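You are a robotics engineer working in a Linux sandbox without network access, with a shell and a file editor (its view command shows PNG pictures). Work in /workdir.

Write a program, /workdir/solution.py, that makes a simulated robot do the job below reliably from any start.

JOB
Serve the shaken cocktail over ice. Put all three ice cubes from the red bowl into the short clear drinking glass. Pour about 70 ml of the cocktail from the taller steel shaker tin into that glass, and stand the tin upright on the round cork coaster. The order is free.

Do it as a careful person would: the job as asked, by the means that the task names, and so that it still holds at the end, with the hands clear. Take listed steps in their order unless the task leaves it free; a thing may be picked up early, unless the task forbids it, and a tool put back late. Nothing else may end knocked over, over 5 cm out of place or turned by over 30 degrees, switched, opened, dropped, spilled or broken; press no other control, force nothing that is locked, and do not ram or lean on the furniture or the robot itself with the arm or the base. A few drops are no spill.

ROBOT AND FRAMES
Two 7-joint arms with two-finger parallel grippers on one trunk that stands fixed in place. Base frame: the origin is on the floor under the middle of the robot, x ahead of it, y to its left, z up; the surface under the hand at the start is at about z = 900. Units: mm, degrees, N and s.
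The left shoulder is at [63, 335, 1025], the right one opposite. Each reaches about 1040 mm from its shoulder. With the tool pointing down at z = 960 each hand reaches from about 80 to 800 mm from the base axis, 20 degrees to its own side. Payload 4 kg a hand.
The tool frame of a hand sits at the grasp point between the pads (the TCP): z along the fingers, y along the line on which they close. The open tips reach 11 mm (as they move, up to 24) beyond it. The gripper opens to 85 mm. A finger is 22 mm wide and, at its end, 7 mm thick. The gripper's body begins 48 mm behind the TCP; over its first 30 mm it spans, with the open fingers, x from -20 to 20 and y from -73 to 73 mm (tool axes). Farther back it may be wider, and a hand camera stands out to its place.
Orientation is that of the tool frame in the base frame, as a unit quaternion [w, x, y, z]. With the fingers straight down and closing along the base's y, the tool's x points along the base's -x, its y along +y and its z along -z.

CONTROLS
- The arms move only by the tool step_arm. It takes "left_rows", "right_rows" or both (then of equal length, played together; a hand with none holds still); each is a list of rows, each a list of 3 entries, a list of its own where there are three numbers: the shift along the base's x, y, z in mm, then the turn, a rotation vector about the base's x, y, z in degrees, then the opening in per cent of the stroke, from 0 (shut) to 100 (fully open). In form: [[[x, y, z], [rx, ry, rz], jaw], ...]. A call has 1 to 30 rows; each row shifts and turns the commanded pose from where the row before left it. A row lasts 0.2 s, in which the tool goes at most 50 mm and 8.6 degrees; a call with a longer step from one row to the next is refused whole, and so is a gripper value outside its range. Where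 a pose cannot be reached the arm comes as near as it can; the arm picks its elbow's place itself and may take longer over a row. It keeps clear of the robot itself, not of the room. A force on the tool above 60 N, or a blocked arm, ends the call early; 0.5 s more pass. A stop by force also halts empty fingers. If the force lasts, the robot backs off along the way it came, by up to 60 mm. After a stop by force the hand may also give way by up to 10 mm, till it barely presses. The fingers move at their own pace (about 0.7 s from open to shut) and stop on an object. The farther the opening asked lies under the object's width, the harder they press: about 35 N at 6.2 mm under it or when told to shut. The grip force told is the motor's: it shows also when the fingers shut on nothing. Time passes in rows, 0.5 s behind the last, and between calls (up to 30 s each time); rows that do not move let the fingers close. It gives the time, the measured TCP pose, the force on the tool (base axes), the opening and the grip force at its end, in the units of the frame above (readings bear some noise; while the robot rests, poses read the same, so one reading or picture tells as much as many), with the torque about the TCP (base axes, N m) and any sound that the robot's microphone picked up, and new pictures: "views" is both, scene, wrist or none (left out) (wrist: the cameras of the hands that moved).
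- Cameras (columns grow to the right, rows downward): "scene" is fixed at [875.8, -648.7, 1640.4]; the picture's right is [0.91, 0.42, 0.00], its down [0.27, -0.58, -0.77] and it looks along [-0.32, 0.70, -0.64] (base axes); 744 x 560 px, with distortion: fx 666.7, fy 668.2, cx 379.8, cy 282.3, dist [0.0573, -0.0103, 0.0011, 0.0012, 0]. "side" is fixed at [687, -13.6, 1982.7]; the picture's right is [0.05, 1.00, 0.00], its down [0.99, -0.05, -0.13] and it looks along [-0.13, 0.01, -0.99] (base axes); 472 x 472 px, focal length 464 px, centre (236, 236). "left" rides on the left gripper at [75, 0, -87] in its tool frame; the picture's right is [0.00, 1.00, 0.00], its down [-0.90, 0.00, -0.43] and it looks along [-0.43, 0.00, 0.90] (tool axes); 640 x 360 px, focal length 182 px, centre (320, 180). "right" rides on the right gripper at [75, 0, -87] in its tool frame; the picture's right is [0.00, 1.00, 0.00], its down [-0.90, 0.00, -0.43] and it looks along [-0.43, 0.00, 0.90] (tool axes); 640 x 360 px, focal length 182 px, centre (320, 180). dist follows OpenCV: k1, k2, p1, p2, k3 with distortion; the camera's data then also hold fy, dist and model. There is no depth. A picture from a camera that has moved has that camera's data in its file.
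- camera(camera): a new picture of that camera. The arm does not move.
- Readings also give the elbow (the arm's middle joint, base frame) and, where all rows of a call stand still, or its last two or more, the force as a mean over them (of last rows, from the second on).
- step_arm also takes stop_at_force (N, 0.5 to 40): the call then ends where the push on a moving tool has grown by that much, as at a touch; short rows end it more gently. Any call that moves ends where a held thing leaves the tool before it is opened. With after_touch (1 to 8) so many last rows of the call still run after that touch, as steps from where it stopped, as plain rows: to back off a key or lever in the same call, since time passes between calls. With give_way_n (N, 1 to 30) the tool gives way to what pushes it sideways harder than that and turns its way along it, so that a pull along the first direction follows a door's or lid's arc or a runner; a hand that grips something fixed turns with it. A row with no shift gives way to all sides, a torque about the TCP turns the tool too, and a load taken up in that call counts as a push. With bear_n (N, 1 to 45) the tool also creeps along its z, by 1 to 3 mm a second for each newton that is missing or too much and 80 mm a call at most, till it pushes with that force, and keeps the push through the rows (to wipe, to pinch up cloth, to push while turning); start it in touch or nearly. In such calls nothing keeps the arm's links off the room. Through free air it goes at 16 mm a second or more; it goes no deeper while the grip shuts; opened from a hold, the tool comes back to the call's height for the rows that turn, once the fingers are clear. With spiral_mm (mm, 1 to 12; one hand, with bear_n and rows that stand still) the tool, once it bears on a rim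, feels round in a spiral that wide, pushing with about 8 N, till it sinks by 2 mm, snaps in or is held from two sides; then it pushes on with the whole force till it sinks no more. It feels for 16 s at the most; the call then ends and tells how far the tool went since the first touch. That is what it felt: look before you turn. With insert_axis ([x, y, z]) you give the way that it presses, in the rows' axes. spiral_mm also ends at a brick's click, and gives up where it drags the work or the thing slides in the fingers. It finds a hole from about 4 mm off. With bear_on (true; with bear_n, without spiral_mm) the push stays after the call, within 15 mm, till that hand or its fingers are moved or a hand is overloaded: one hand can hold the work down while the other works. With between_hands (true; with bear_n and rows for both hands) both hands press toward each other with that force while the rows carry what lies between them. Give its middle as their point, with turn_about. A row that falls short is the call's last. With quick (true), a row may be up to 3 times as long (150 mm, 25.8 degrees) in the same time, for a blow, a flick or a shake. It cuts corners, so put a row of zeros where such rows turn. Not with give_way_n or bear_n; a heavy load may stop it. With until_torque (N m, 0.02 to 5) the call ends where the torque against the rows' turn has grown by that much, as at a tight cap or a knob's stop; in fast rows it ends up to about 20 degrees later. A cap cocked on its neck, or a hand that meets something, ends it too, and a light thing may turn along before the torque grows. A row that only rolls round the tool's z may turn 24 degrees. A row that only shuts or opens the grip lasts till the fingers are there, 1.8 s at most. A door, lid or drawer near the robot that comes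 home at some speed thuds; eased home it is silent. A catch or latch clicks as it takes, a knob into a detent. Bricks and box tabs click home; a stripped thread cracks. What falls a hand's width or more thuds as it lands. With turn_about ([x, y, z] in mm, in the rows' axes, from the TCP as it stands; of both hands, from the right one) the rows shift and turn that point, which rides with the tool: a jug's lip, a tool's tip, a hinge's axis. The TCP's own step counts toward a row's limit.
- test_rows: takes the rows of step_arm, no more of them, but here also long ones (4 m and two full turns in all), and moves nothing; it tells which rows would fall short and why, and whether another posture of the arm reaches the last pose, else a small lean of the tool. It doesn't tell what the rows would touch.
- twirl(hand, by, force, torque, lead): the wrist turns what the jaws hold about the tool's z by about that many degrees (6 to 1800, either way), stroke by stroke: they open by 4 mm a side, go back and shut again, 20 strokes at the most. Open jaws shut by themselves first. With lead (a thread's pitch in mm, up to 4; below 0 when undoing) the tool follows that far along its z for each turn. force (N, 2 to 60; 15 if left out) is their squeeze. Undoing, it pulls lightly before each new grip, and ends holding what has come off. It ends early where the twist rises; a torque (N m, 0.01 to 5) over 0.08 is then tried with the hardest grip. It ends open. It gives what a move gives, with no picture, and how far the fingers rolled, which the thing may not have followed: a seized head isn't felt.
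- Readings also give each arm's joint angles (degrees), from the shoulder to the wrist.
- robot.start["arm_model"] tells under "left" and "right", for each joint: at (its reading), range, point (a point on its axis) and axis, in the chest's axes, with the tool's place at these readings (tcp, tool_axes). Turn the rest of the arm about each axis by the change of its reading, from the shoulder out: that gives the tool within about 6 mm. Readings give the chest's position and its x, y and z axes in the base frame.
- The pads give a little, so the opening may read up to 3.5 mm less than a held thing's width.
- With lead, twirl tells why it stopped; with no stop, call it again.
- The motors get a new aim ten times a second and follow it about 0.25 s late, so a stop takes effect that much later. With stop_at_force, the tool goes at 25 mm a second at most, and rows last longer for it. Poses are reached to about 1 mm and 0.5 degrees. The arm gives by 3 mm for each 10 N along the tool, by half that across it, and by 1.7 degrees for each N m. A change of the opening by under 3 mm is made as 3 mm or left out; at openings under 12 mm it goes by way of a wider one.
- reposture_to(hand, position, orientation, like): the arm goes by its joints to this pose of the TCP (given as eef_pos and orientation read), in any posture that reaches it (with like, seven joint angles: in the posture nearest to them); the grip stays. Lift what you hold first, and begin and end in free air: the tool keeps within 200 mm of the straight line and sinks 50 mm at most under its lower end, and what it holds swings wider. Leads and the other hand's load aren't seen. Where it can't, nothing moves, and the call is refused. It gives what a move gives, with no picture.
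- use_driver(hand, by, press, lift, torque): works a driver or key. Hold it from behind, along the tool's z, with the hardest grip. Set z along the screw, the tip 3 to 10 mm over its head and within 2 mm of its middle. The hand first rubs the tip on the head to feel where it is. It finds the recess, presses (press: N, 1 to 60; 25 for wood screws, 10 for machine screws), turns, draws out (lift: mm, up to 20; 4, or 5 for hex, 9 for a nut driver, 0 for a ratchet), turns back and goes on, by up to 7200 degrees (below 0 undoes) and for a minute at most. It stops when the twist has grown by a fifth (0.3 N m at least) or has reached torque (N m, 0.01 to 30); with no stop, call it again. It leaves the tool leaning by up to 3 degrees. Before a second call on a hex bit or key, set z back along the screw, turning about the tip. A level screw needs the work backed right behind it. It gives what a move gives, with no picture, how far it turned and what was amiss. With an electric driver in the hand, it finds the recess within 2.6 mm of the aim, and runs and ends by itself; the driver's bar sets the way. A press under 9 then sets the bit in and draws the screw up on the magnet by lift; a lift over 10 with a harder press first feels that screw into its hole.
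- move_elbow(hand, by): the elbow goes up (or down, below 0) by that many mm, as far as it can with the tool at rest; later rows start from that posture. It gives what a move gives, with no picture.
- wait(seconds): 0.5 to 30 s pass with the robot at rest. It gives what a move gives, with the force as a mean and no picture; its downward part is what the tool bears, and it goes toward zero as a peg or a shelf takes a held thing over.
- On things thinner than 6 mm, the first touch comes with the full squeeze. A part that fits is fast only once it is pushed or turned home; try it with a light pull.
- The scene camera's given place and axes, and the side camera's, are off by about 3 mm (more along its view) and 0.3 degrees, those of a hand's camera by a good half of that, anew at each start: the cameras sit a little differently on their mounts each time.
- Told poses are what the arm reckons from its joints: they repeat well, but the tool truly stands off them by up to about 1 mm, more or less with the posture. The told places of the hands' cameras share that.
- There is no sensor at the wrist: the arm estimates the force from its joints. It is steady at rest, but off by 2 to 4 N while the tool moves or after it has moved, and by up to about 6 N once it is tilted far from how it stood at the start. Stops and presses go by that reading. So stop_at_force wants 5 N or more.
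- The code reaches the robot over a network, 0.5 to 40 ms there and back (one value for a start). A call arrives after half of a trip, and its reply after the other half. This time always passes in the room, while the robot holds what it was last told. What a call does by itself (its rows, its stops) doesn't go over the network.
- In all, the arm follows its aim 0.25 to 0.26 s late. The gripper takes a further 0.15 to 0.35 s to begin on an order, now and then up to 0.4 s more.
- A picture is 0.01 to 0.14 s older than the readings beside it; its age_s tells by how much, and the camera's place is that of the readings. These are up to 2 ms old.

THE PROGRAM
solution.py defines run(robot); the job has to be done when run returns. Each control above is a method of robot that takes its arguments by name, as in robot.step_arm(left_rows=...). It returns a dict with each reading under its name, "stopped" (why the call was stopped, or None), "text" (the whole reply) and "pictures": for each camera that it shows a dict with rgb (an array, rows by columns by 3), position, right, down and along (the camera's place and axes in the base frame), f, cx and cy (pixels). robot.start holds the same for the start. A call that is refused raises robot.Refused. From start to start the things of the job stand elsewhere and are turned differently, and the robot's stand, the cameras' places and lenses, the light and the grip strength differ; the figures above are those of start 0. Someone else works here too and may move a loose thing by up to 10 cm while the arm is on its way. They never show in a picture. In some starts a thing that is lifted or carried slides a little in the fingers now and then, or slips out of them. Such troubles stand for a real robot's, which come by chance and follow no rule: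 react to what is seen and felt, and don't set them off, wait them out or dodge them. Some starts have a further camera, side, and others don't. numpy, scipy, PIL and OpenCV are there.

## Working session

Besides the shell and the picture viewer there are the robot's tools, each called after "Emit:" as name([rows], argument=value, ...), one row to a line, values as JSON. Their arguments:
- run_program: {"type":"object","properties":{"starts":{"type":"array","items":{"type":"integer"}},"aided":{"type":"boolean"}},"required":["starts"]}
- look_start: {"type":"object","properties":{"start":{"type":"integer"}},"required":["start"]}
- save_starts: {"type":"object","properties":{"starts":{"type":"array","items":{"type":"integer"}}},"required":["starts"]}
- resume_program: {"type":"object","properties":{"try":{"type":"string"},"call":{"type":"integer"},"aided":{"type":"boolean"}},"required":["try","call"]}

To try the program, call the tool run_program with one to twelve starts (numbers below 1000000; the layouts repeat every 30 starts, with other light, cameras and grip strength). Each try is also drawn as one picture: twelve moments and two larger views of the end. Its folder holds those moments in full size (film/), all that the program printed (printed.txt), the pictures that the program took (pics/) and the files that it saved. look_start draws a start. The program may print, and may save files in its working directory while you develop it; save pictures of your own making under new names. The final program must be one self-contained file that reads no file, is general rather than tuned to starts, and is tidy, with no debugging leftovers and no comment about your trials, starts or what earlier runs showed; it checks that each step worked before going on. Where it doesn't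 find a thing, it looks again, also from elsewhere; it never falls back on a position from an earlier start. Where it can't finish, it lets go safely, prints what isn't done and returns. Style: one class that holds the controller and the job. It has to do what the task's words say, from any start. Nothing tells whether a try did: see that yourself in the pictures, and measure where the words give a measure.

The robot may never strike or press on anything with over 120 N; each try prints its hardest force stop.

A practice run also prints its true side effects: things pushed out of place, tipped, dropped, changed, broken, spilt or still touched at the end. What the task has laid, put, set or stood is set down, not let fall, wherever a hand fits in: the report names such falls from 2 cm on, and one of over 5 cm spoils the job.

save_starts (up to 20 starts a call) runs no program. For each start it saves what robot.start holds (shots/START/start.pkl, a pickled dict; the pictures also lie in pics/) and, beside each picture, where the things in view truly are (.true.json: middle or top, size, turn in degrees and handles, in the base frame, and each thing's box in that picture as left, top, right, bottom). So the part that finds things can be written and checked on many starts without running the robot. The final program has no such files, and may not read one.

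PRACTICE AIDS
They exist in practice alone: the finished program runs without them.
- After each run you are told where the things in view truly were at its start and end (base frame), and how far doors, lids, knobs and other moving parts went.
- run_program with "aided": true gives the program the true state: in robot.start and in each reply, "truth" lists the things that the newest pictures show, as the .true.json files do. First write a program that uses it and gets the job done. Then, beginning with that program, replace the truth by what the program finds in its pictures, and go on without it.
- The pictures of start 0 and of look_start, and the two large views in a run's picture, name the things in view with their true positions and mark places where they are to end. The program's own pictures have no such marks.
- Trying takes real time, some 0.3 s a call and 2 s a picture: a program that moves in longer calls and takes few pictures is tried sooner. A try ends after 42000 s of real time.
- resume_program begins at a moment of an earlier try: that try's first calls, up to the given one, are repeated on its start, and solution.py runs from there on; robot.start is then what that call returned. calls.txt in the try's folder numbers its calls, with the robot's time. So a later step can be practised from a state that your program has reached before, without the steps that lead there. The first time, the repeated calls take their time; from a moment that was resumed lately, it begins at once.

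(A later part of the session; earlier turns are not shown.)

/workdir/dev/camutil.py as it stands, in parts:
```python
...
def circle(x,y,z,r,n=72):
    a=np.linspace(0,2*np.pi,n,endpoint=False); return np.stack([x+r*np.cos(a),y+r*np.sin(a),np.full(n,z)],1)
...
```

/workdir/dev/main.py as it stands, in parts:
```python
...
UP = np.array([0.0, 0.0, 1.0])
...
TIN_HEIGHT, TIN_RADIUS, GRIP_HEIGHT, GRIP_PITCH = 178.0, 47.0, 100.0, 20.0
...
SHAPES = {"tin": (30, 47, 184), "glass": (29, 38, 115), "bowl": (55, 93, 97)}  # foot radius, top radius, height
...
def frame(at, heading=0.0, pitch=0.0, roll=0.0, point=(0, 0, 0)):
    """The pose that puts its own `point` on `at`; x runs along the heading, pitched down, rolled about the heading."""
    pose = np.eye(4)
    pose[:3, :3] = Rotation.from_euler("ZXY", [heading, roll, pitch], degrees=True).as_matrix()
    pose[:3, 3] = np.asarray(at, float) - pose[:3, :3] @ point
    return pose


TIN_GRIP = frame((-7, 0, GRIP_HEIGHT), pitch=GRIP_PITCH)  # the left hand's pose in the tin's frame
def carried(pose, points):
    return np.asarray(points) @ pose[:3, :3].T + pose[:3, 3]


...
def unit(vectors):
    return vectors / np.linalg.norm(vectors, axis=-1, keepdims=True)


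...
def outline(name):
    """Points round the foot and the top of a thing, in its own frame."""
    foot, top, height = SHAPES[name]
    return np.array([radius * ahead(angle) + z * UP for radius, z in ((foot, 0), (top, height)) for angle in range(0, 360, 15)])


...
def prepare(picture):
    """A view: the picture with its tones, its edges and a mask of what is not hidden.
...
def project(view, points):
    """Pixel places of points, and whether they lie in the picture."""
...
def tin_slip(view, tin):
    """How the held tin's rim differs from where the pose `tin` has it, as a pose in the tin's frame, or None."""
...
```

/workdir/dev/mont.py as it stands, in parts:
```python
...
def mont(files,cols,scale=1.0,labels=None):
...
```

View /workdir/view/a.png

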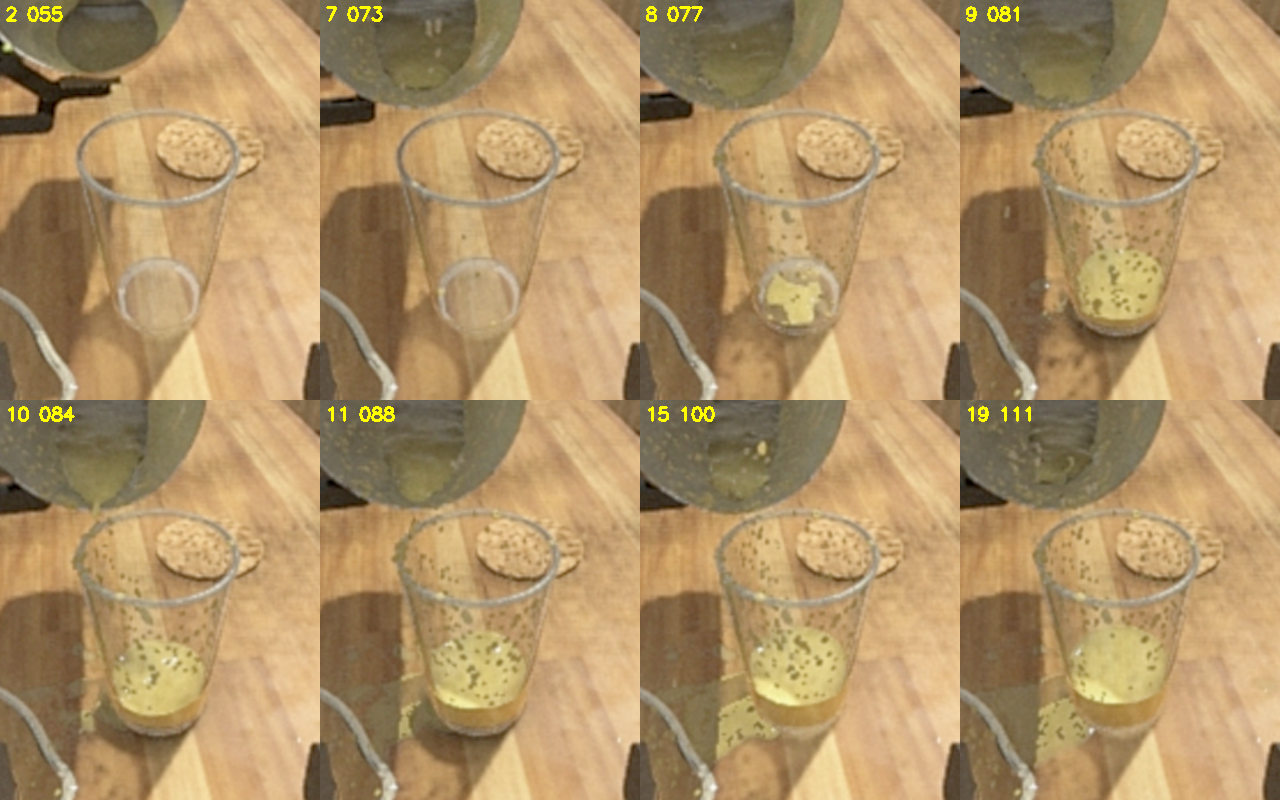

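```bash
cd /workdir; ls runs/047_start303892; ls runs/047_start303892/pics | grep png | head -40 | tr '\n' ' '; cat > dev/lip.py <<'E'
"""believed tin (from the left pictures) drawn on left and right pictures"""
import sys,glob,json,cv2,numpy as np; sys.path.insert(0,'/workdir/dev')
import main as M; from mont import mont
from scipy.spatial.transform import Rotation as Rot
np.set_printoptions(suppress=True,precision=1)
def load(f):
    j=json.load(open(f[:-4]+'.json')); v={k:(np.array(x,float) if isinstance(x,list) else x) for k,x in j.items()}
    v['rgb']=cv2.imread(f)[...,::-1].copy(); return M.prepare(v)
def hand(v):
    # camera axes in hand frame (x fingers, y closing, z to camera)
    T=M.TOOL_AXES; C=np.array([[0,1,0],[-.9,0,-.43],[-.43,0,.9]],float); C/=np.linalg.norm(C,axis=1)[:,None]
    Rt=np.array([v['right'],v['down'],v['along']]).T@C; R=Rt@T
    P=np.eye(4); P[:3,:3]=R; P[:3,3]=v['position']-R@M.CAMERA; return P
def say(P): return f"{P[:3,3]} hrp {Rot.from_matrix(P[:3,:3]).as_euler('ZXY',degrees=True)}"
if __name__=='__main__':
    run=sys.argv[1]; F=sorted(glob.glob(f'/workdir/runs/{run}/pics/*.png')); first=[i for i,f in enumerate(F) if f.endswith('scene.png')][1]
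    ims=[];lab=[]
    for f in F[4:first]:
        if not f.endswith('left.png'): continue
        v=load(f); H=hand(v); tin=H@np.linalg.inv(M.TIN_GRIP); slip=M.tin_slip(v,tin)
        print(f[-12:],say(H),'slip',None if slip is None else say(slip@M.frame((0,0,100))))
        im=np.ascontiguousarray(v['rgb'][...,::-1])
        if slip is not None:
            u,w,_=M.project(v,M.carried(tin@slip,M.outline('tin')[24:]-[0,0,6]))
            for a,b in zip(u,w): cv2.circle(im,(int(a),int(b)),2,(0,0,255),-1)
        ims.append(im); lab.append(f[-12:])
    cv2.imwrite('/workdir/view/a.png',mont(ims[3:9],2,1,lab[3:9]))
E
python dev/lip.py 047_start303892
```

```text
calls.txt
film
film.png
pics
printed.txt
solution.py
000_left.png 000_right.png 000_scene.png 000_side.png 005_left.png 006_right.png 011_left.png 013_left.png 018_left.png 020_left.png 034_right.png 047_right.png 051_left.png 052_right.png 055_right.png 059_right.png 062_right.png 066_right.png 070_right.png 073_right.png 077_right.png 081_right.png 084_right.png 088_right.png 091_right.png 093_right.png 096_right.png 100_right.png 103_right.png 105_right.png 108_right.png 111_right.png 115_right.png 117_right.png 119_right.png 130_left.png 131_right.png 134_left.png 135_right.png 138_right.png 005_left.png [ 429.9  120.  1230.8] hrp [24.9  0.3 19.9] slip None
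011_left.png [ 295.1   43.5 1130.2] hrp [40.1 -0.2 19.8] slip None
013_left.png [ 295.    44.4 1060.2] hrp [40.2  0.3 20. ] slip None
018_left.png [ 334.5   80.6 1000.8] hrp [39.7 -0.2 20.2] slip [ 3.   0.  98.2] hrp [-0.   0.  -0.5]
020_left.png [ 335.2   81.  1150.4] hrp [40.2 -0.2 19.8] slip [ 3.   0.  98.2] hrp [-0.   0.  -0.5]
051_left.png [ 749.7  108.4 1049.9] hrp [ 0.2 44.7 20.3] slip [ 11.5   0.  105.2] hrp [-0.   0.  11.5]
130_left.png [ 819.5  159.9 1141. ] hrp [-5.3 -0.3  8.6] slip [ 14.    0.  104.8] hrp [-0.   0.  11.5]
134_left.png [ 806.   163.7 1031. ] hrp [-4.8  0.1  8.2] slip [ 14.    0.  104.8] hrp [-0.   0.  11.5]
142_left.png [ 737.   170.4 1122.7] hrp [-5.3  0.1  8.4] slip None
151_left.png [ 747.5  161.9 1135.8] hrp [-0.2 -0.1 20.1] slip None
153_left.png [ 748.   159.9 1066.4] hrp [ 0.2 -0.2 19.9] slip None
158_left.png [ 800.9  161.9 1006.2] hrp [-0.2  0.1 20.4] slip [ 3.   0.  99.8] hrp [-0.   0.  -0.5]
160_left.png [ 800.7  161.3 1150.9] hrp [ 0.1  0.1 19.5] slip [ 3.   0.  99.5] hrp [-0.   0.  -0.5]
166_left.png [ 828.3  160.2 1151. ] hrp [-0.   0.3 21. ] slip [ 3.   0.  99.5] hrp [-0.   0.  -0.5]
170_left.png [ 827.6  162.5 1040.6] hrp [ 0.1 -0.1 20.7] slip [ 3.   0.  99.5] hrp [-0.   0.  -0.5]
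178_left.png [ 772.4  161.4 1136.7] hrp [-0.1  0.2 20.5] slip None
181_left.png [ 400.3  199.6 1261.3] hrp [ 9.9  0.  39.6] slip None
```

View /workdir/view/a.png

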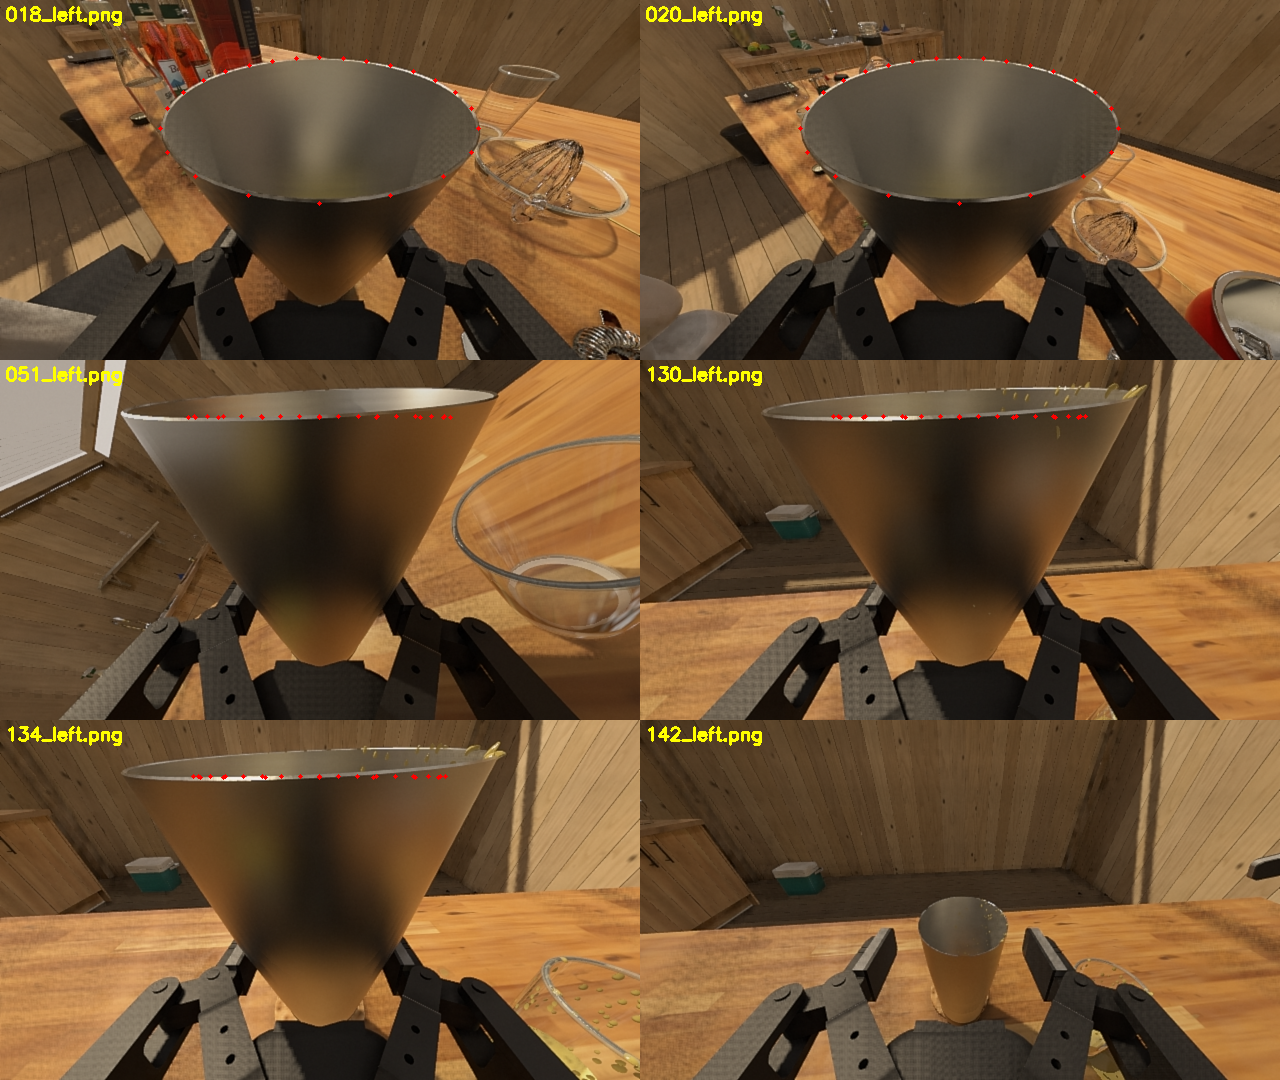

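```bash
cd /workdir; cat > dev/tinset.py <<'E'
import sys,glob,json,pickle,cv2,numpy as np; sys.path.insert(0,'/workdir/dev')
import main as M; from lip import hand
out=[]
for run in sorted(glob.glob('/workdir/runs/0*')):
    if int(run.split('/')[-1][:3])<12: continue
    for f in sorted(glob.glob(run+'/pics/*_left.png')):
        j=json.load(open(f[:-4]+'.json')); v={k:(np.array(x,float) if isinstance(x,list) else x) for k,x in j.items()}
        if 'position' not in v: continue
        out.append((f,v))
print(len(out))
keep=[]
for f,v in out:
    im=cv2.imread(f); g=im.mean(2)
    # held tin: the finger links are at the tin's width; cheap test by the old fit near the nominal grip
    H=hand(v)
    if H[2,3]>1200 or H[2,3]<985: continue
    keep.append((f,v))
print(len(keep)); pickle.dump(keep,open('/tmp/tincands.pkl','wb'))
E
python dev/tinset.py; grep -h "tin_slip" runs/0[2-4]*/log.txt | sed 's/.*-> //' | sed 's/ cpu.*//' | sort | uniq -c | sort -rn | awk '{printf "%s; ",$0}' | sed 's/  */ /g' | cut -c1-3500; ls runs/0*/ | grep -c check_grip; nproc
```

```text
1354
625
 35 <0,0,-0.2 h-0 p0.0 r0.0>; 26 <0,0,0.0 h-0 p0.0 r0.0>; 20 <0,0,0.2 h-0 p0.0 r0.0>; 10 <1,0,0.3 h-0 p-0.5 r0.0>; 9 <-0,0,0.2 h-0 p0.0 r0.0>; 8 <-1,0,0.0 h-0 p0.5 r0.0>; 7 <0,0,-0.5 h-0 p0.0 r0.0>; 7 <-2,0,0.3 h-0 p0.5 r0.0>; 5 <0,0,0.5 h-0 p0.0 r0.0>; 5 <-2,0,0.0 h-0 p0.5 r0.0>; 4 <1,0,0.0 h-0 p-0.5 r0.0>; 4 <1,0,-0.2 h-0 p-0.5 r0.0>; 4 <-1,0,0.3 h-0 p0.5 r0.0>; 4 <-0,0,0.5 h-0 p0.0 r0.0>; 4 <-0,0,0.0 h-0 p0.0 r0.0>; 3 <2,0,0.0 h-0 p-0.5 r0.0>; 3 <2,0,-0.5 h-0 p-0.5 r0.0>; 3 <2,0,-0.2 h-0 p-0.5 r0.0>; 3 <1,0,1.0 h-0 p-0.5 r0.0>; 2 <3,0,0.0 h-0 p-0.5 r0.0>; 2 <3,0,-1.2 h-0 p-0.5 r0.0>; 2 <3,0,-1.0 h-0 p-0.5 r0.0>; 2 <2,0,0.5 h-0 p-0.5 r0.0>; 2 <1,0,2.3 h-0 p0.5 r0.0>; 2 <1,0,-0.5 h-0 p-0.5 r0.0>; 2 <-2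,0,0.5 h-0 p0.5 r0.0>; 2 <-1,0,0.8 h-0 p0.0 r0.0>; 2 <-1,0,-0.2 h-0 p0.5 r0.0>; 2 <-0,0,0.8 h-0 p0.0 r0.0>; 2 <-0,0,-0.5 h-0 p0.0 r0.0>; 2 <-0,0,-0.2 h-0 p0.0 r0.0>; 1 <6,0,-0.2 h-0 p-1.0 r0.0>; 1 <5,0,-3.0 h-0 p-0.5 r0.0>; 1 <4,0,3.0 h-0 p-0.5 r0.0>; 1 <4,0,1.8 h-0 p-0.5 r0.0>; 1 <4,0,0.3 h-0 p-1.0 r0.0>; 1 <4,0,0.0 h-0 p-1.0 r0.0>; 1 <4,0,-2.0 h-0 p-1.0 r0.0>; 1 <4,0,-1.7 h-0 p-1.0 r0.0>; 1 <4,0,-1.2 h-0 p-0.5 r0.0>; 1 <4,0,-0.7 h-0 p-1.0 r0.0>; 1 <4,0,-0.7 h-0 p-0.5 r0.0>; 1 <4,0,-0.5 h-0 p-1.0 r0.0>; 1 <4,0,-0.2 h-0 p-1.0 r0.0>; 1 <3,0,-2.2 h-0 p-0.5 r0.0>; 1 <3,0,-1.7 h-0 p-0.5 r0.0>; 1 <3,0,-0.5 h-0 p-1.0 r0.0>; 1 <3,0,-0.2 h-0 p-1.0 r0.0>; 1 <3,0,-0.2 h-0 p-0.5 r0.0>; 1 <2,0,7.0 h-0 p0.5 r0.0>; 1 <2,0,2.3 h-0 p0.5 r0.0>; 1 <2,0,1.0 h-0 p0.0 r0.0>; 1 <2,0,1.0 h-0 p-0.5 r0.0>; 1 <2,0,0.3 h-0 p-0.5 r0.0>; 1 <2,0,-1.2 h-0 p-0.5 r0.0>; 1 <2,0,-0.7 h-0 p-0.5 r0.0>; 1 <2,0,-0.5 h-0 p-1.0 r0.0>; 1 <2,0,-0.2 h-0 p0.0 r0.0>; 1 <1,0,4.3 h-0 p2.0 r0.0>; 1 <1,0,2.5 h-0 p0.5 r0.0>; 1 <1,0,1.8 h-0 p-0.5 r0.0>; 1 <1,0,1.0 h-0 p-1.0 r0.0>; 1 <1,0,0.8 h-0 p0.0 r0.0>; 1 <1,0,0.5 h-0 p-0.5 r0.0>; 1 <1,0,-1.5 h-0 p0.0 r0.0>; 1 <1,0,-0.8 h-0 p0.0 r0.0>; 1 <1,0,-0.7 h-0 p-0.5 r0.0>; 1 <1,0,-0.5 h-0 p0.0 r0.0>; 1 <0,0,2.0 h-0 p0.5 r0.0>; 1 <0,0,1.8 h-0 p0.0 r0.0>; 1 <0,0,1.5 h-0 p-0.5 r0.0>; 1 <0,0,1.2 h-0 p0.0 r0.0>; 1 <0,0,1.0 h-0 p0.0 r0.0>; 1 <0,0,0.8 h-0 p0.0 r0.0>; 1 <0,0,0.0 h-0 p0.5 r0.0>; 1 <-7,0,2.5 h-0 p4.0 r0.0>; 1 <-4,0,6.8 h-0 p1.5 r0.0>; 1 <-4,0,3.8 h-0 p0.0 r0.0>; 1 <-3,0,4.3 h-0 p-0.5 r0.0>; 1 <-3,0,3.8 h-0 p1.5 r0.0>; 1 <-3,0,3.5 h-0 p-0.5 r0.0>; 1 <-3,0,2.8 h-0 p1.0 r0.0>; 1 <-22,0,-11.7 h-0 p10.0 r0.0>; 1 <-2,0,4.0 h-0 p-1.0 r0.0>; 1 <-2,0,3.8 h-0 p1.0 r0.0>; 1 <-2,0,1.8 h-0 p0.5 r0.0>; 1 <-2,0,0.8 h-0 p0.5 r0.0>; 1 <-2,0,-13.0 h-0 p0.5 r0.0>; 1 <-2,0,-0.7 h-0 p0.5 r0.0>;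 1 <-2,0,-0.5 h-0 p0.5 r0.0>; 1 <-2,0,-0.2 h-0 p0.5 r0.0>; 1 <-1,0,5.0 h-0 p0.5 r0.0>; 1 <-1,0,3.8 h-0 p-1.0 r0.0>; 1 <-1,0,3.5 h-0 p0.5 r0.0>; 1 <-1,0,3.3 h-0 p-1.0 r0.0>; 1 <-1,0,2.8 h-0 p0.5 r0.0>; 1 <-1,0,1.8 h-0 p0.5 r0.0>; 1 <-1,0,1.0 h-0 p0.5 r0.0>; 1 <-1,0,0.8 h-0 p0.5 r0.0>; 1 <-1,0,0.2 h-0 p0.0 r0.0>; 1 <-1,0,0.0 h-0 p0.0 r0.0>; 1 <-1,0,-12.5 h-0 p0.0 r0.0>; 1 <-0,0,5.0 h-0 p1.0 r0.0>; 1 <-0,0,4.8 h-0 p0.5 r0.0>; 1 <-0,0,1.2 h-0 p0.0 r0.0>; 1 <-0,0,0.8 h-0 p-0.5 r0.0>; 
143
2
```

```bash
cd /workdir; cat > dev/tinfit.py <<'E'
import sys,pickle,time,itertools,cv2,numpy as np; sys.path.insert(0,'/workdir/dev')
import main as M; from main import *; from lip import hand; from mont import mont
np.set_printoptions(suppress=True,precision=1,linewidth=200)

def tin_lines(tins, eye):
    """For each of the tin's poses, points along its rim and along the two sides of its outline, as seen from `eye`."""
    taper, heights = (TIN_RADIUS - SHAPES["tin"][0]) / TIN_HEIGHT, np.linspace(GRIP_HEIGHT + 10, TIN_HEIGHT - 3, 9)
    x, y, z = np.einsum("nji,nj->in", tins[:, :3, :3], eye - tins[:, :3, 3])[..., None]
    bearing, half = np.arctan2(y, x), np.arccos(np.clip(taper * (TIN_RADIUS + taper * (z - TIN_HEIGHT)) / np.hypot(x, y), -1, 1))
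    bearing, half = np.arctan2(y, x), np.arccos(np.clip((TIN_RADIUS + taper * (z - TIN_HEIGHT)) / np.hypot(x, y), -1, 1))
    lines = []
    for angles, z in ((bearing + np.linspace(0, 2 * np.pi, 37), TIN_HEIGHT), (bearing + half, heights), (bearing - half, heights)):
        radius = TIN_RADIUS - 0.3 + taper * (z - TIN_HEIGHT)
        points = np.stack(np.broadcast_arrays(radius * np.cos(angles), radius * np.sin(angles), z), -1)
        lines.append(points @ tins[:, :3, :3].transpose(0, 2, 1) + tins[:, None, :3, 3])
    return lines

def slips(tries):
    poses = np.tile(np.eye(4), (len(tries), 1, 1))
    poses[:, :3, :3] = Rotation.from_euler("YX", tries[:, 3:], degrees=True).as_matrix()
    poses[:, :3, 3] = tries[:, :3] + GRIP_HEIGHT * (UP - poses[:, :3, 2])
    return poses

STAGES=((6, 12, ((16, 2), (0, 1), (24, 1.5), (14, 2), (3, 3))), (3, 3, ((2, 1), (2, 1), (1.5, 0.75), (2, 1), (2, 1))), (1.5, 1, ((1, 0.5), (1, 0.5), (1, 0.25), (1, 0.5), (1, 0.5))))
def fit(view, tin):
    best = np.zeros((1, 5))
    for blur, keep, spans in STAGES:
        steps = np.array(list(itertools.product(*(np.arange(-span, span + 1e-6, step) for span, step in spans))))
        tries, scores = (best[:, None] + steps).reshape(-1, 5), 0
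        edges = cv2.GaussianBlur(view["edges"], (0, 0), blur) @ np.array([1, 1j], np.complex64)
        parts=[]
        for line, weight in zip(tin_lines(tin @ slips(tries), view["position"]), (0.6, 0.2, 0.2)):
            u, v, inside = project(view, line)
            along, met = np.diff(u) + 1j * np.diff(v), inside * edges[(inside * v + 0.5).astype(int), (inside * u + 0.5).astype(int)]
            part=-(met[:, 1:] * np.conj(along / (np.abs(along) + 1e-6)) ** 2).real.mean(1); parts.append(part)
            scores = scores + weight * part
        best = tries[np.argsort(-scores)[:keep]]
    return best[0], scores.max(), np.array(parts)[:,scores.argmax()]
def loadv(f,v):
    v=dict(v); v['rgb']=cv2.imread(f)[...,::-1].copy(); return prepare(v)
def draw(v,tin,p):
    im=np.ascontiguousarray(v['rgb'][...,::-1])
    for line in tin_lines(tin@slips(p[None]),v['position']):
        u,w,_=project(v,line[0])
        for a,b in zip(u,w): cv2.circle(im,(int(round(a)),int(round(b))),2,(0,0,255),-1)
    return im
if __name__=='__main__':
    C=[c for c in pickle.load(open('/tmp/tincands.pkl','rb')) if '303892' in c[0]]; ims=[];lab=[]
    for f,v in C:
        v=loadv(f,v); tin=hand(v)@np.linalg.inv(TIN_GRIP); t=time.time(); p,s,parts=fit(v,tin)
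        print(f[-12:],p,round(s,2),(parts*100).round(),round(time.time()-t,2))
        if s>.25: ims.append(draw(v,tin,p)); lab.append(f[-12:])
    cv2.imwrite('/workdir/view/a.png',mont(ims[1:5],2,1,lab[1:5]))
E
python dev/tinfit.py
```

```text
011_left.png [ -3.   -2.5 -17.   -4.5   2. ] 0.36 [11. 74. 70.] 0.53
013_left.png [ -2.   -0.5 -20.   -4.5   0.5] 0.32 [ 8. 64. 72.] 0.43
018_left.png [ 2.   0.  -1.8  0.   0. ] 0.52 [71. 22. 27.] 0.46
020_left.png [ 2.   0.  -1.8  0.   0. ] 0.53 [73. 26. 18.] 0.45
051_left.png [-5.5  0.  10.2 13.5 -2. ] 0.48 [66. 28. 14.] 0.41
130_left.png [-4.  -0.5  9.5 11.  -2. ] 0.48 [56. 47. 28.] 0.45
134_left.png [-3.  -1.   9.2 11.  -2. ] 0.48 [60. 41. 18.] 0.4
142_left.png [ -1.    0.  -25.5  -4.5   0.5] 0.37 [ 4. 85. 88.] 0.42
151_left.png [ -1.5   2.  -24.8  -4.5   0.5] 0.36 [ 7. 79. 79.] 0.43
153_left.png [ -3.   -2.5 -22.8  -4.    1.5] 0.36 [ 5. 83. 82.] 0.43
158_left.png [1.  0.  0.  0.5 0. ] 0.48 [54. 42. 36.] 0.46
160_left.png [1.  0.  0.  0.5 0. ] 0.5 [56. 46. 40.] 0.42
166_left.png [1.5 0.  0.  0.  0. ] 0.5 [59. 37. 33.] 0.43
170_left.png [1.5 0.  0.  0.  0. ] 0.47 [56. 35. 29.] 0.4
178_left.png [ -2.   2. -18.  -5.   4.] 0.33 [-2. 86. 86.] 0.4
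```

View /workdir/view/a.png

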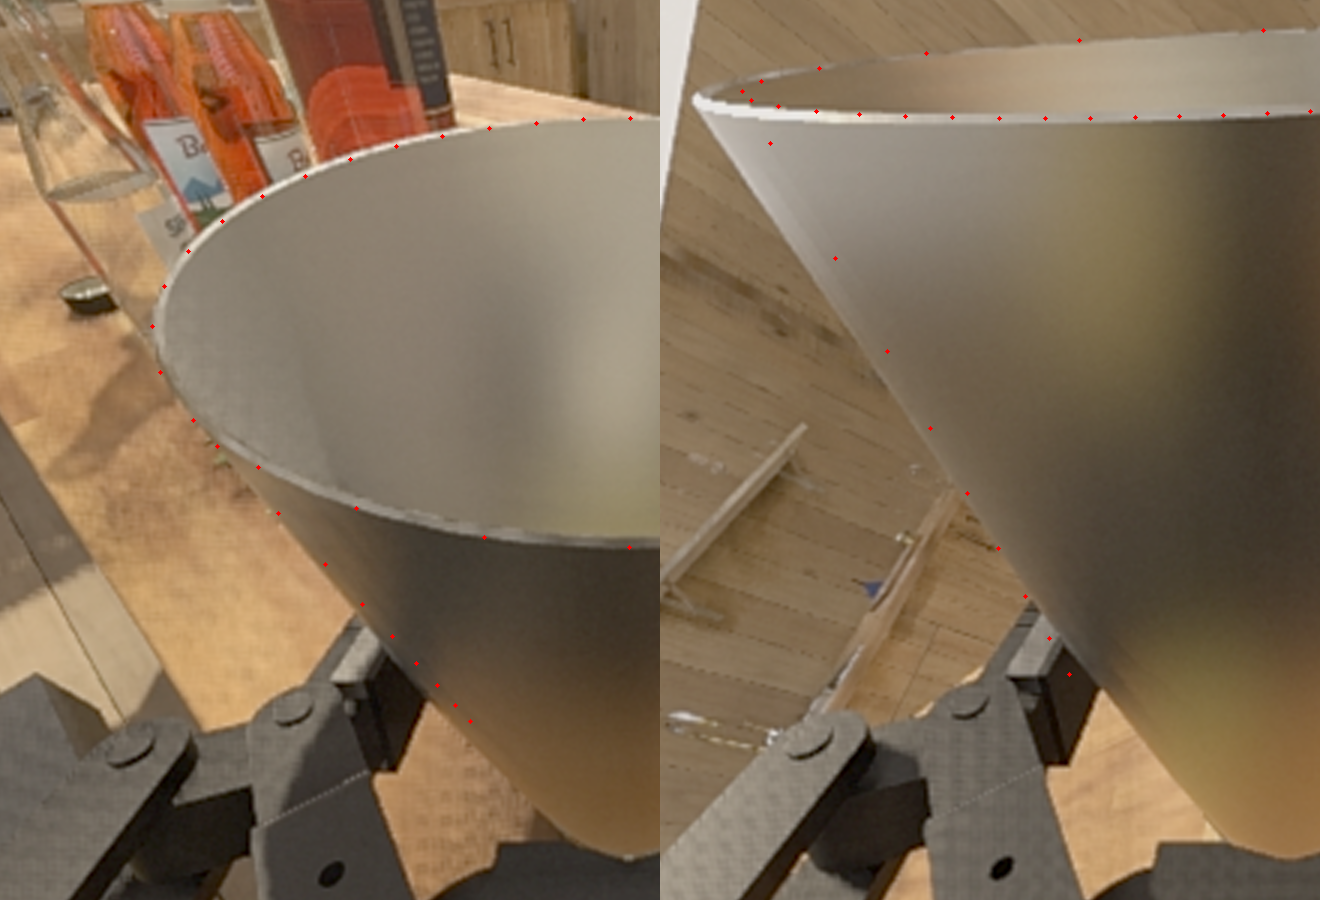

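```bash
cd /workdir; python - <<'E'
import sys; sys.path.insert(0,'dev')
from tinfit import *
C={c[0][-12:-9]:c for c in pickle.load(open('/tmp/tincands.pkl','rb')) if '303892' in c[0]}
ims=[]
for k,p in (('018',[2,0,-1.8,0,0]),('051',[-5.5,0,10.2,13.5,-2])):
    v=loadv(*C[k]); tin=hand(v)@np.linalg.inv(TIN_GRIP)
    im=cv2.resize((255*(v['rgb'][...,::-1]/255.)**.6).astype(np.uint8),None,fx=3,fy=3,interpolation=cv2.INTER_CUBIC)
    for line in tin_lines(tin@slips(np.array([p],float)),v['position']):
        u,w,_=project(v,line[0])
        for a,b in zip(u,w): cv2.circle(im,(int(round(a*3+1)),int(round(b*3+1))),2,(0,0,255),-1)
    ims.append(im[60:960,330:990])
cv2.imwrite('view/a.png',np.hstack(ims))
E
```

```text
(no output)
```

View /workdir/view/a.png

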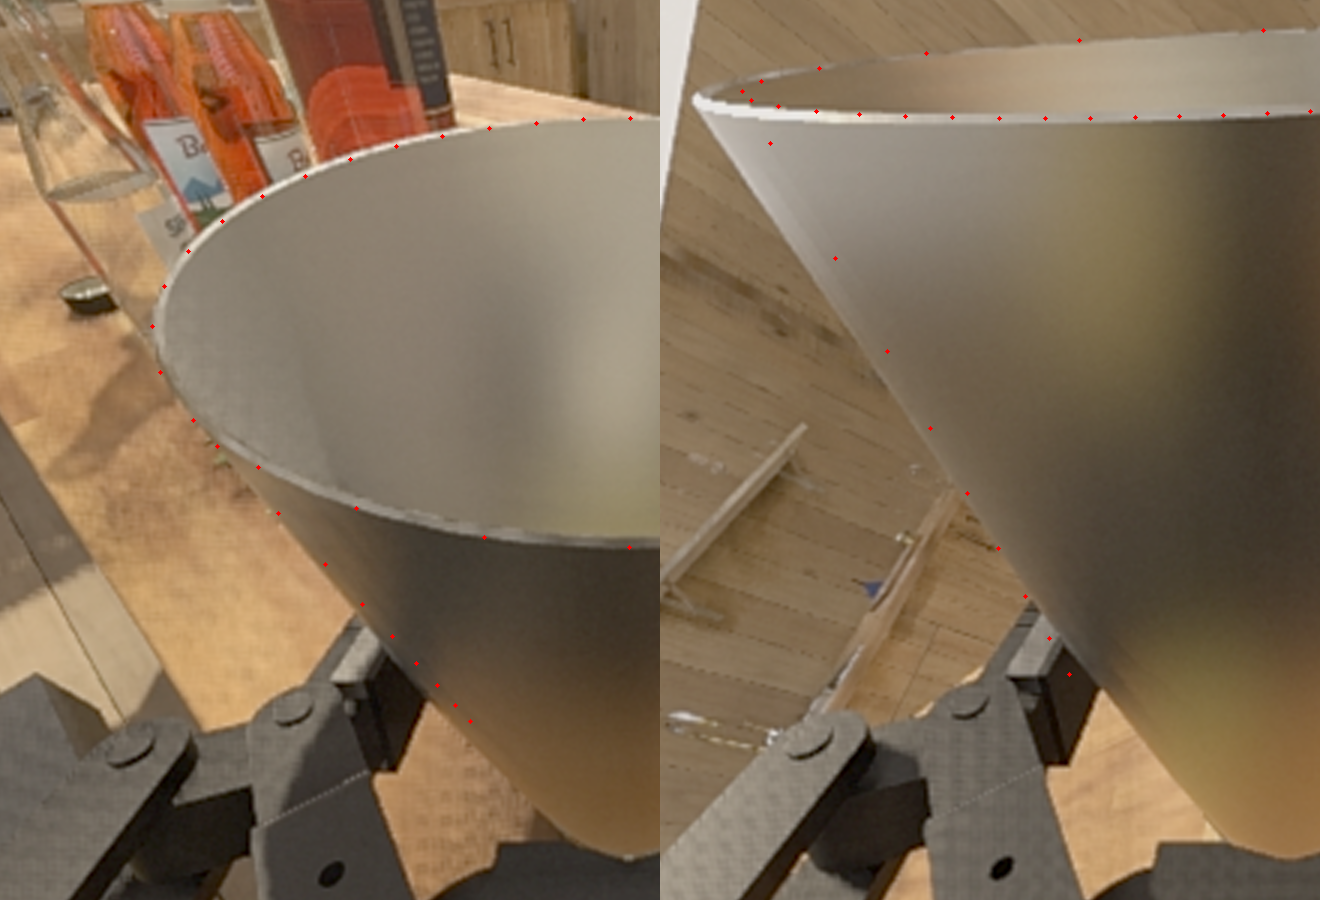

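```bash
cd /workdir; python - <<'E'
s=open('dev/tinfit.py').read()
a=s.index('STAGES='); b=s.index('def loadv')
s=s[:a]+'''def fit(view, tin, seed=0):
    chance = np.random.default_rng(seed)
    tries = chance.normal(0, (8, 1, 10, 6, 1.5), (12000, 5))
    for blur in (10, 8, 6, 5, 4, 3, 2.5, 2, 1.5, 1.5):
        edges = cv2.GaussianBlur(view["edges"], (0, 0), blur) @ np.array([1, 1j], np.complex64)
        found = length = 0
        for line in tin_lines(tin @ slips(tries), view["position"]):
            u, v, inside = project(view, line)
            along, met = np.diff(u) + 1j * np.diff(v), inside * edges[(inside * v + 0.5).astype(int), (inside * u + 0.5).astype(int)]
            found = found - ((met[:, 1:] + met[:, :-1]) / 2 * np.conj(along) ** 2 / (np.abs(along) + 1e-6)).real.sum(1)
            length = length + np.abs(along).sum(1)
        scores = found / length
        best = tries[np.argsort(-scores)[:60]]
        tries = best[chance.integers(60, size=2500)] + chance.multivariate_normal(np.zeros(5), 0.7 * np.cov(best.T), 2500)
    return best.mean(0), scores.max(), np.zeros(1)
'''+s[b:]
s=s.replace("(parts*100).round(),","fit(v,tin,1)[0],fit(v,tin,2)[0],")
open('dev/tinfit.py','w').write(s)
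E
python dev/tinfit.py
```

```text
011_left.png [-13.4 -11.7  -3.8  18.   14.4] 0.55 [ 26.6  -4.3 -93.2 -16.2  -4.8] [ 35.4  -0.2 -16.6  18.   14.4] 0.73
013_left.png [ 55.6   0.4 -12.1  14.3  11.6] 0.46 [42.6 -2.8 -9.4 14.3 11.4] [ 54.8  -0.1 -11.9  14.4  11.4] 0.65
018_left.png [ 1.7 -0.2 -1.6  0.1  0. ] 0.62 [ 1.7 -0.2 -1.6  0.1  0. ] [ 1.8 -0.2 -1.6  0.1  0. ] 0.64
020_left.png [ 2.   0.1 -1.7  0.   0.2] 0.63 [ 2.1  0.  -1.7  0.   0.1] [ 2.   0.1 -1.7  0.   0.2] 0.63
051_left.png [-4.7 -0.1  9.4 10.9 -2.2] 0.51 [-4.7 -0.1  9.4 10.9 -2.3] [-4.7 -0.1  9.5 10.8 -2.2] 0.63
130_left.png [-4.6 -0.1  9.4 10.8 -1.9] 0.55 [-4.6 -0.1  9.5 10.8 -1.9] [-4.6 -0.2  9.5 10.8 -2. ] 0.63
134_left.png [-4.4 -0.4  9.5 10.8 -2.1] 0.54 [-4.5 -0.2  9.5 10.8 -2.1] [-4.6 -0.2  9.5 10.8 -2.1] 0.64
142_left.png [ 47.6  -9.1  17.4 -28.6   7.6] 0.18 [ 17.9   5.9  22.4 -17.2   0.9] [ 50.8 -12.5  20.6 -31.4   7. ] 0.68
151_left.png [ 22.   -2.5 -83.9  42.5  -0.1] 0.52 [ 21.9  -2.5 -83.8  42.5  -0.1] [ 22.5  -2.4 -84.3  42.4   0.2] 0.67
153_left.png [ 54.3   1.4 -61.9  -0.3   0.1] 0.63 [ 54.2   1.1 -61.8  -0.2  -0.1] [ 54.4   1.1 -61.9  -0.3  -0.1] 0.68
158_left.png [ 1.6 -0.2 -0.2  0.2 -0.1] 0.57 [ 1.6 -0.2 -0.2  0.2 -0.1] [ 1.6 -0.2 -0.2  0.3 -0.1] 0.66
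160_left.png [ 1.8 -0.  -0.3  0.   0. ] 0.59 [ 1.8  0.  -0.4  0.   0. ] [ 1.8 -0.  -0.3  0.   0. ] 0.65
166_left.png [ 1.7  0.  -0.2  0.   0. ] 0.6 [ 1.8 -0.  -0.1 -0.  -0. ] [ 1.7 -0.  -0.2  0.  -0. ] 0.65
170_left.png [ 1.7 -0.4 -0.2  0.1 -0.3] 0.56 [ 1.7 -0.4 -0.3  0.1 -0.3] [ 1.5 -0.3 -0.2  0.2 -0.2] 0.64
178_left.png [-45.6   1.2 -22.3  42.5   0.6] 0.42 [-44.6   0.9 -23.3  42.4   0.9] [ 24.8   1.  -86.7  42.6   0.3] 0.66
```

View /workdir/view/a.png

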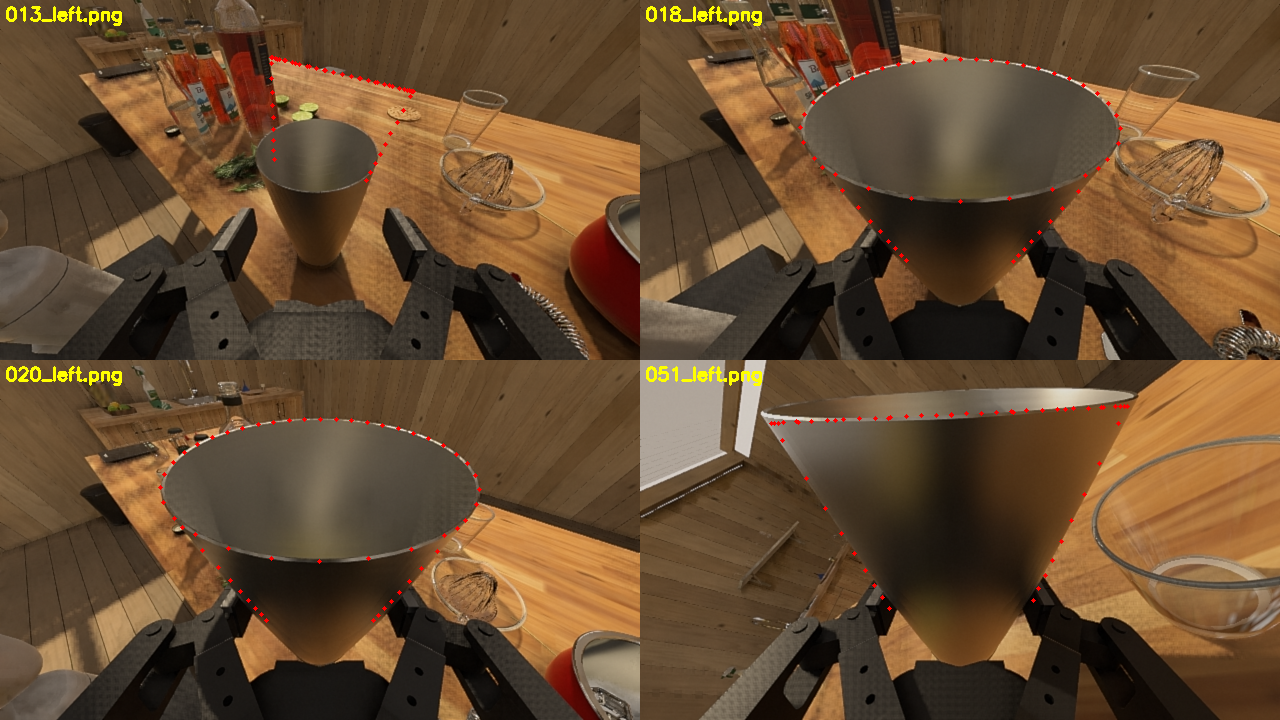

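```bash
cd /workdir; python - <<'E'
import sys; sys.path.insert(0,'dev')
from tinfit import *
from scipy.optimize import least_squares
C={c[0][-12:-9]:c for c in pickle.load(open('/tmp/tincands.pkl','rb')) if '303892' in c[0]}
v=loadv(*C['051']); tin=hand(v)@np.linalg.inv(TIN_GRIP)
z=lambda x,y:((x-660+330-1)/3,(y+60-1)/3)
rim=np.array([z(694,100),z(760,82),z(820,68),z(926,53),z(1080,40),z(1263,30),z(800,114),z(900,118),z(1000,119),z(1200,115),(497,36),(450,47),(450,29)])
left=np.array([z(705,115),z(850,335),z(950,480),z(1060,640),z(1220,835)]); right=np.array([(496,40),(430,163),(394,228)])
def res(p):
    T=tin@slips(p[None]); a=np.linspace(0,2*np.pi,3000); u,w,_=project(v,carried(T[0],np.c_[46.7*np.cos(a),46.7*np.sin(a),a*0+178]))
    P=np.c_[u,w].astype(float); d=cdist(rim,P); i=d.argmin(1); t=P[(i+3)%3000]-P[i-3]; t/=np.linalg.norm(t,axis=1)[:,None]; e=rim-P[i]; r=[e[:,0]*t[:,1]-e[:,1]*t[:,0]]
    L=tin_lines(T,v['position'])[1:]; L=sorted([np.c_[project(v,l[0])[:2]].astype(float) for l in L],key=lambda l:l[0,0])
    for pts,l in zip((left,right),L):
        t=unit(l[-1]-l[0]); e=pts-l[0]; r.append(e[:,0]*t[1]-e[:,1]*t[0])
    return np.concatenate(r)
for x0 in ([-5.5,0,10.2,13.5,-2],[-10,0,12,10,-2],[-10,0.1,12,18,-2]):
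    s=least_squares(res,np.array(x0,float)+.01,diff_step=1e-2); print(s.x,s.fun)
cv2.imwrite('view/a.png',np.vstack([draw(v,tin,s.x),cv2.cvtColor((255*np.linalg.norm(v['edges'],axis=2)).astype(np.uint8),cv2.COLOR_GRAY2BGR)]))
E
```

```text
[-6.1 -0.9 11.3 11.7 -2.7] [  3.   -0.3   1.5   2.6   2.5   1.8   1.4   2.6   3.6   4.9   4.    6.3  -1.9   2.4   0.8  -1.5  -3.9 -14.2  -3.5   3.1   7.7]
[-6.1 -0.9 11.3 11.7 -2.7] [  3.   -0.3   1.5   2.6   2.5   1.8   1.4   2.6   3.6   4.9   4.    6.3  -1.9   2.4   0.8  -1.5  -4.  -14.2  -3.5   3.1   7.7]
[ 1.6  0.3 13.3  5.1 -1.9] [ 1.7  2.   0.  -1.4 -1.8 -1.9  0.4 -0.3 -0.7 -1.1  2.  -1.  -0.3 -3.4  0.9  2.5  4.3 -0.4  2.3 -2.1 -3.4]
```

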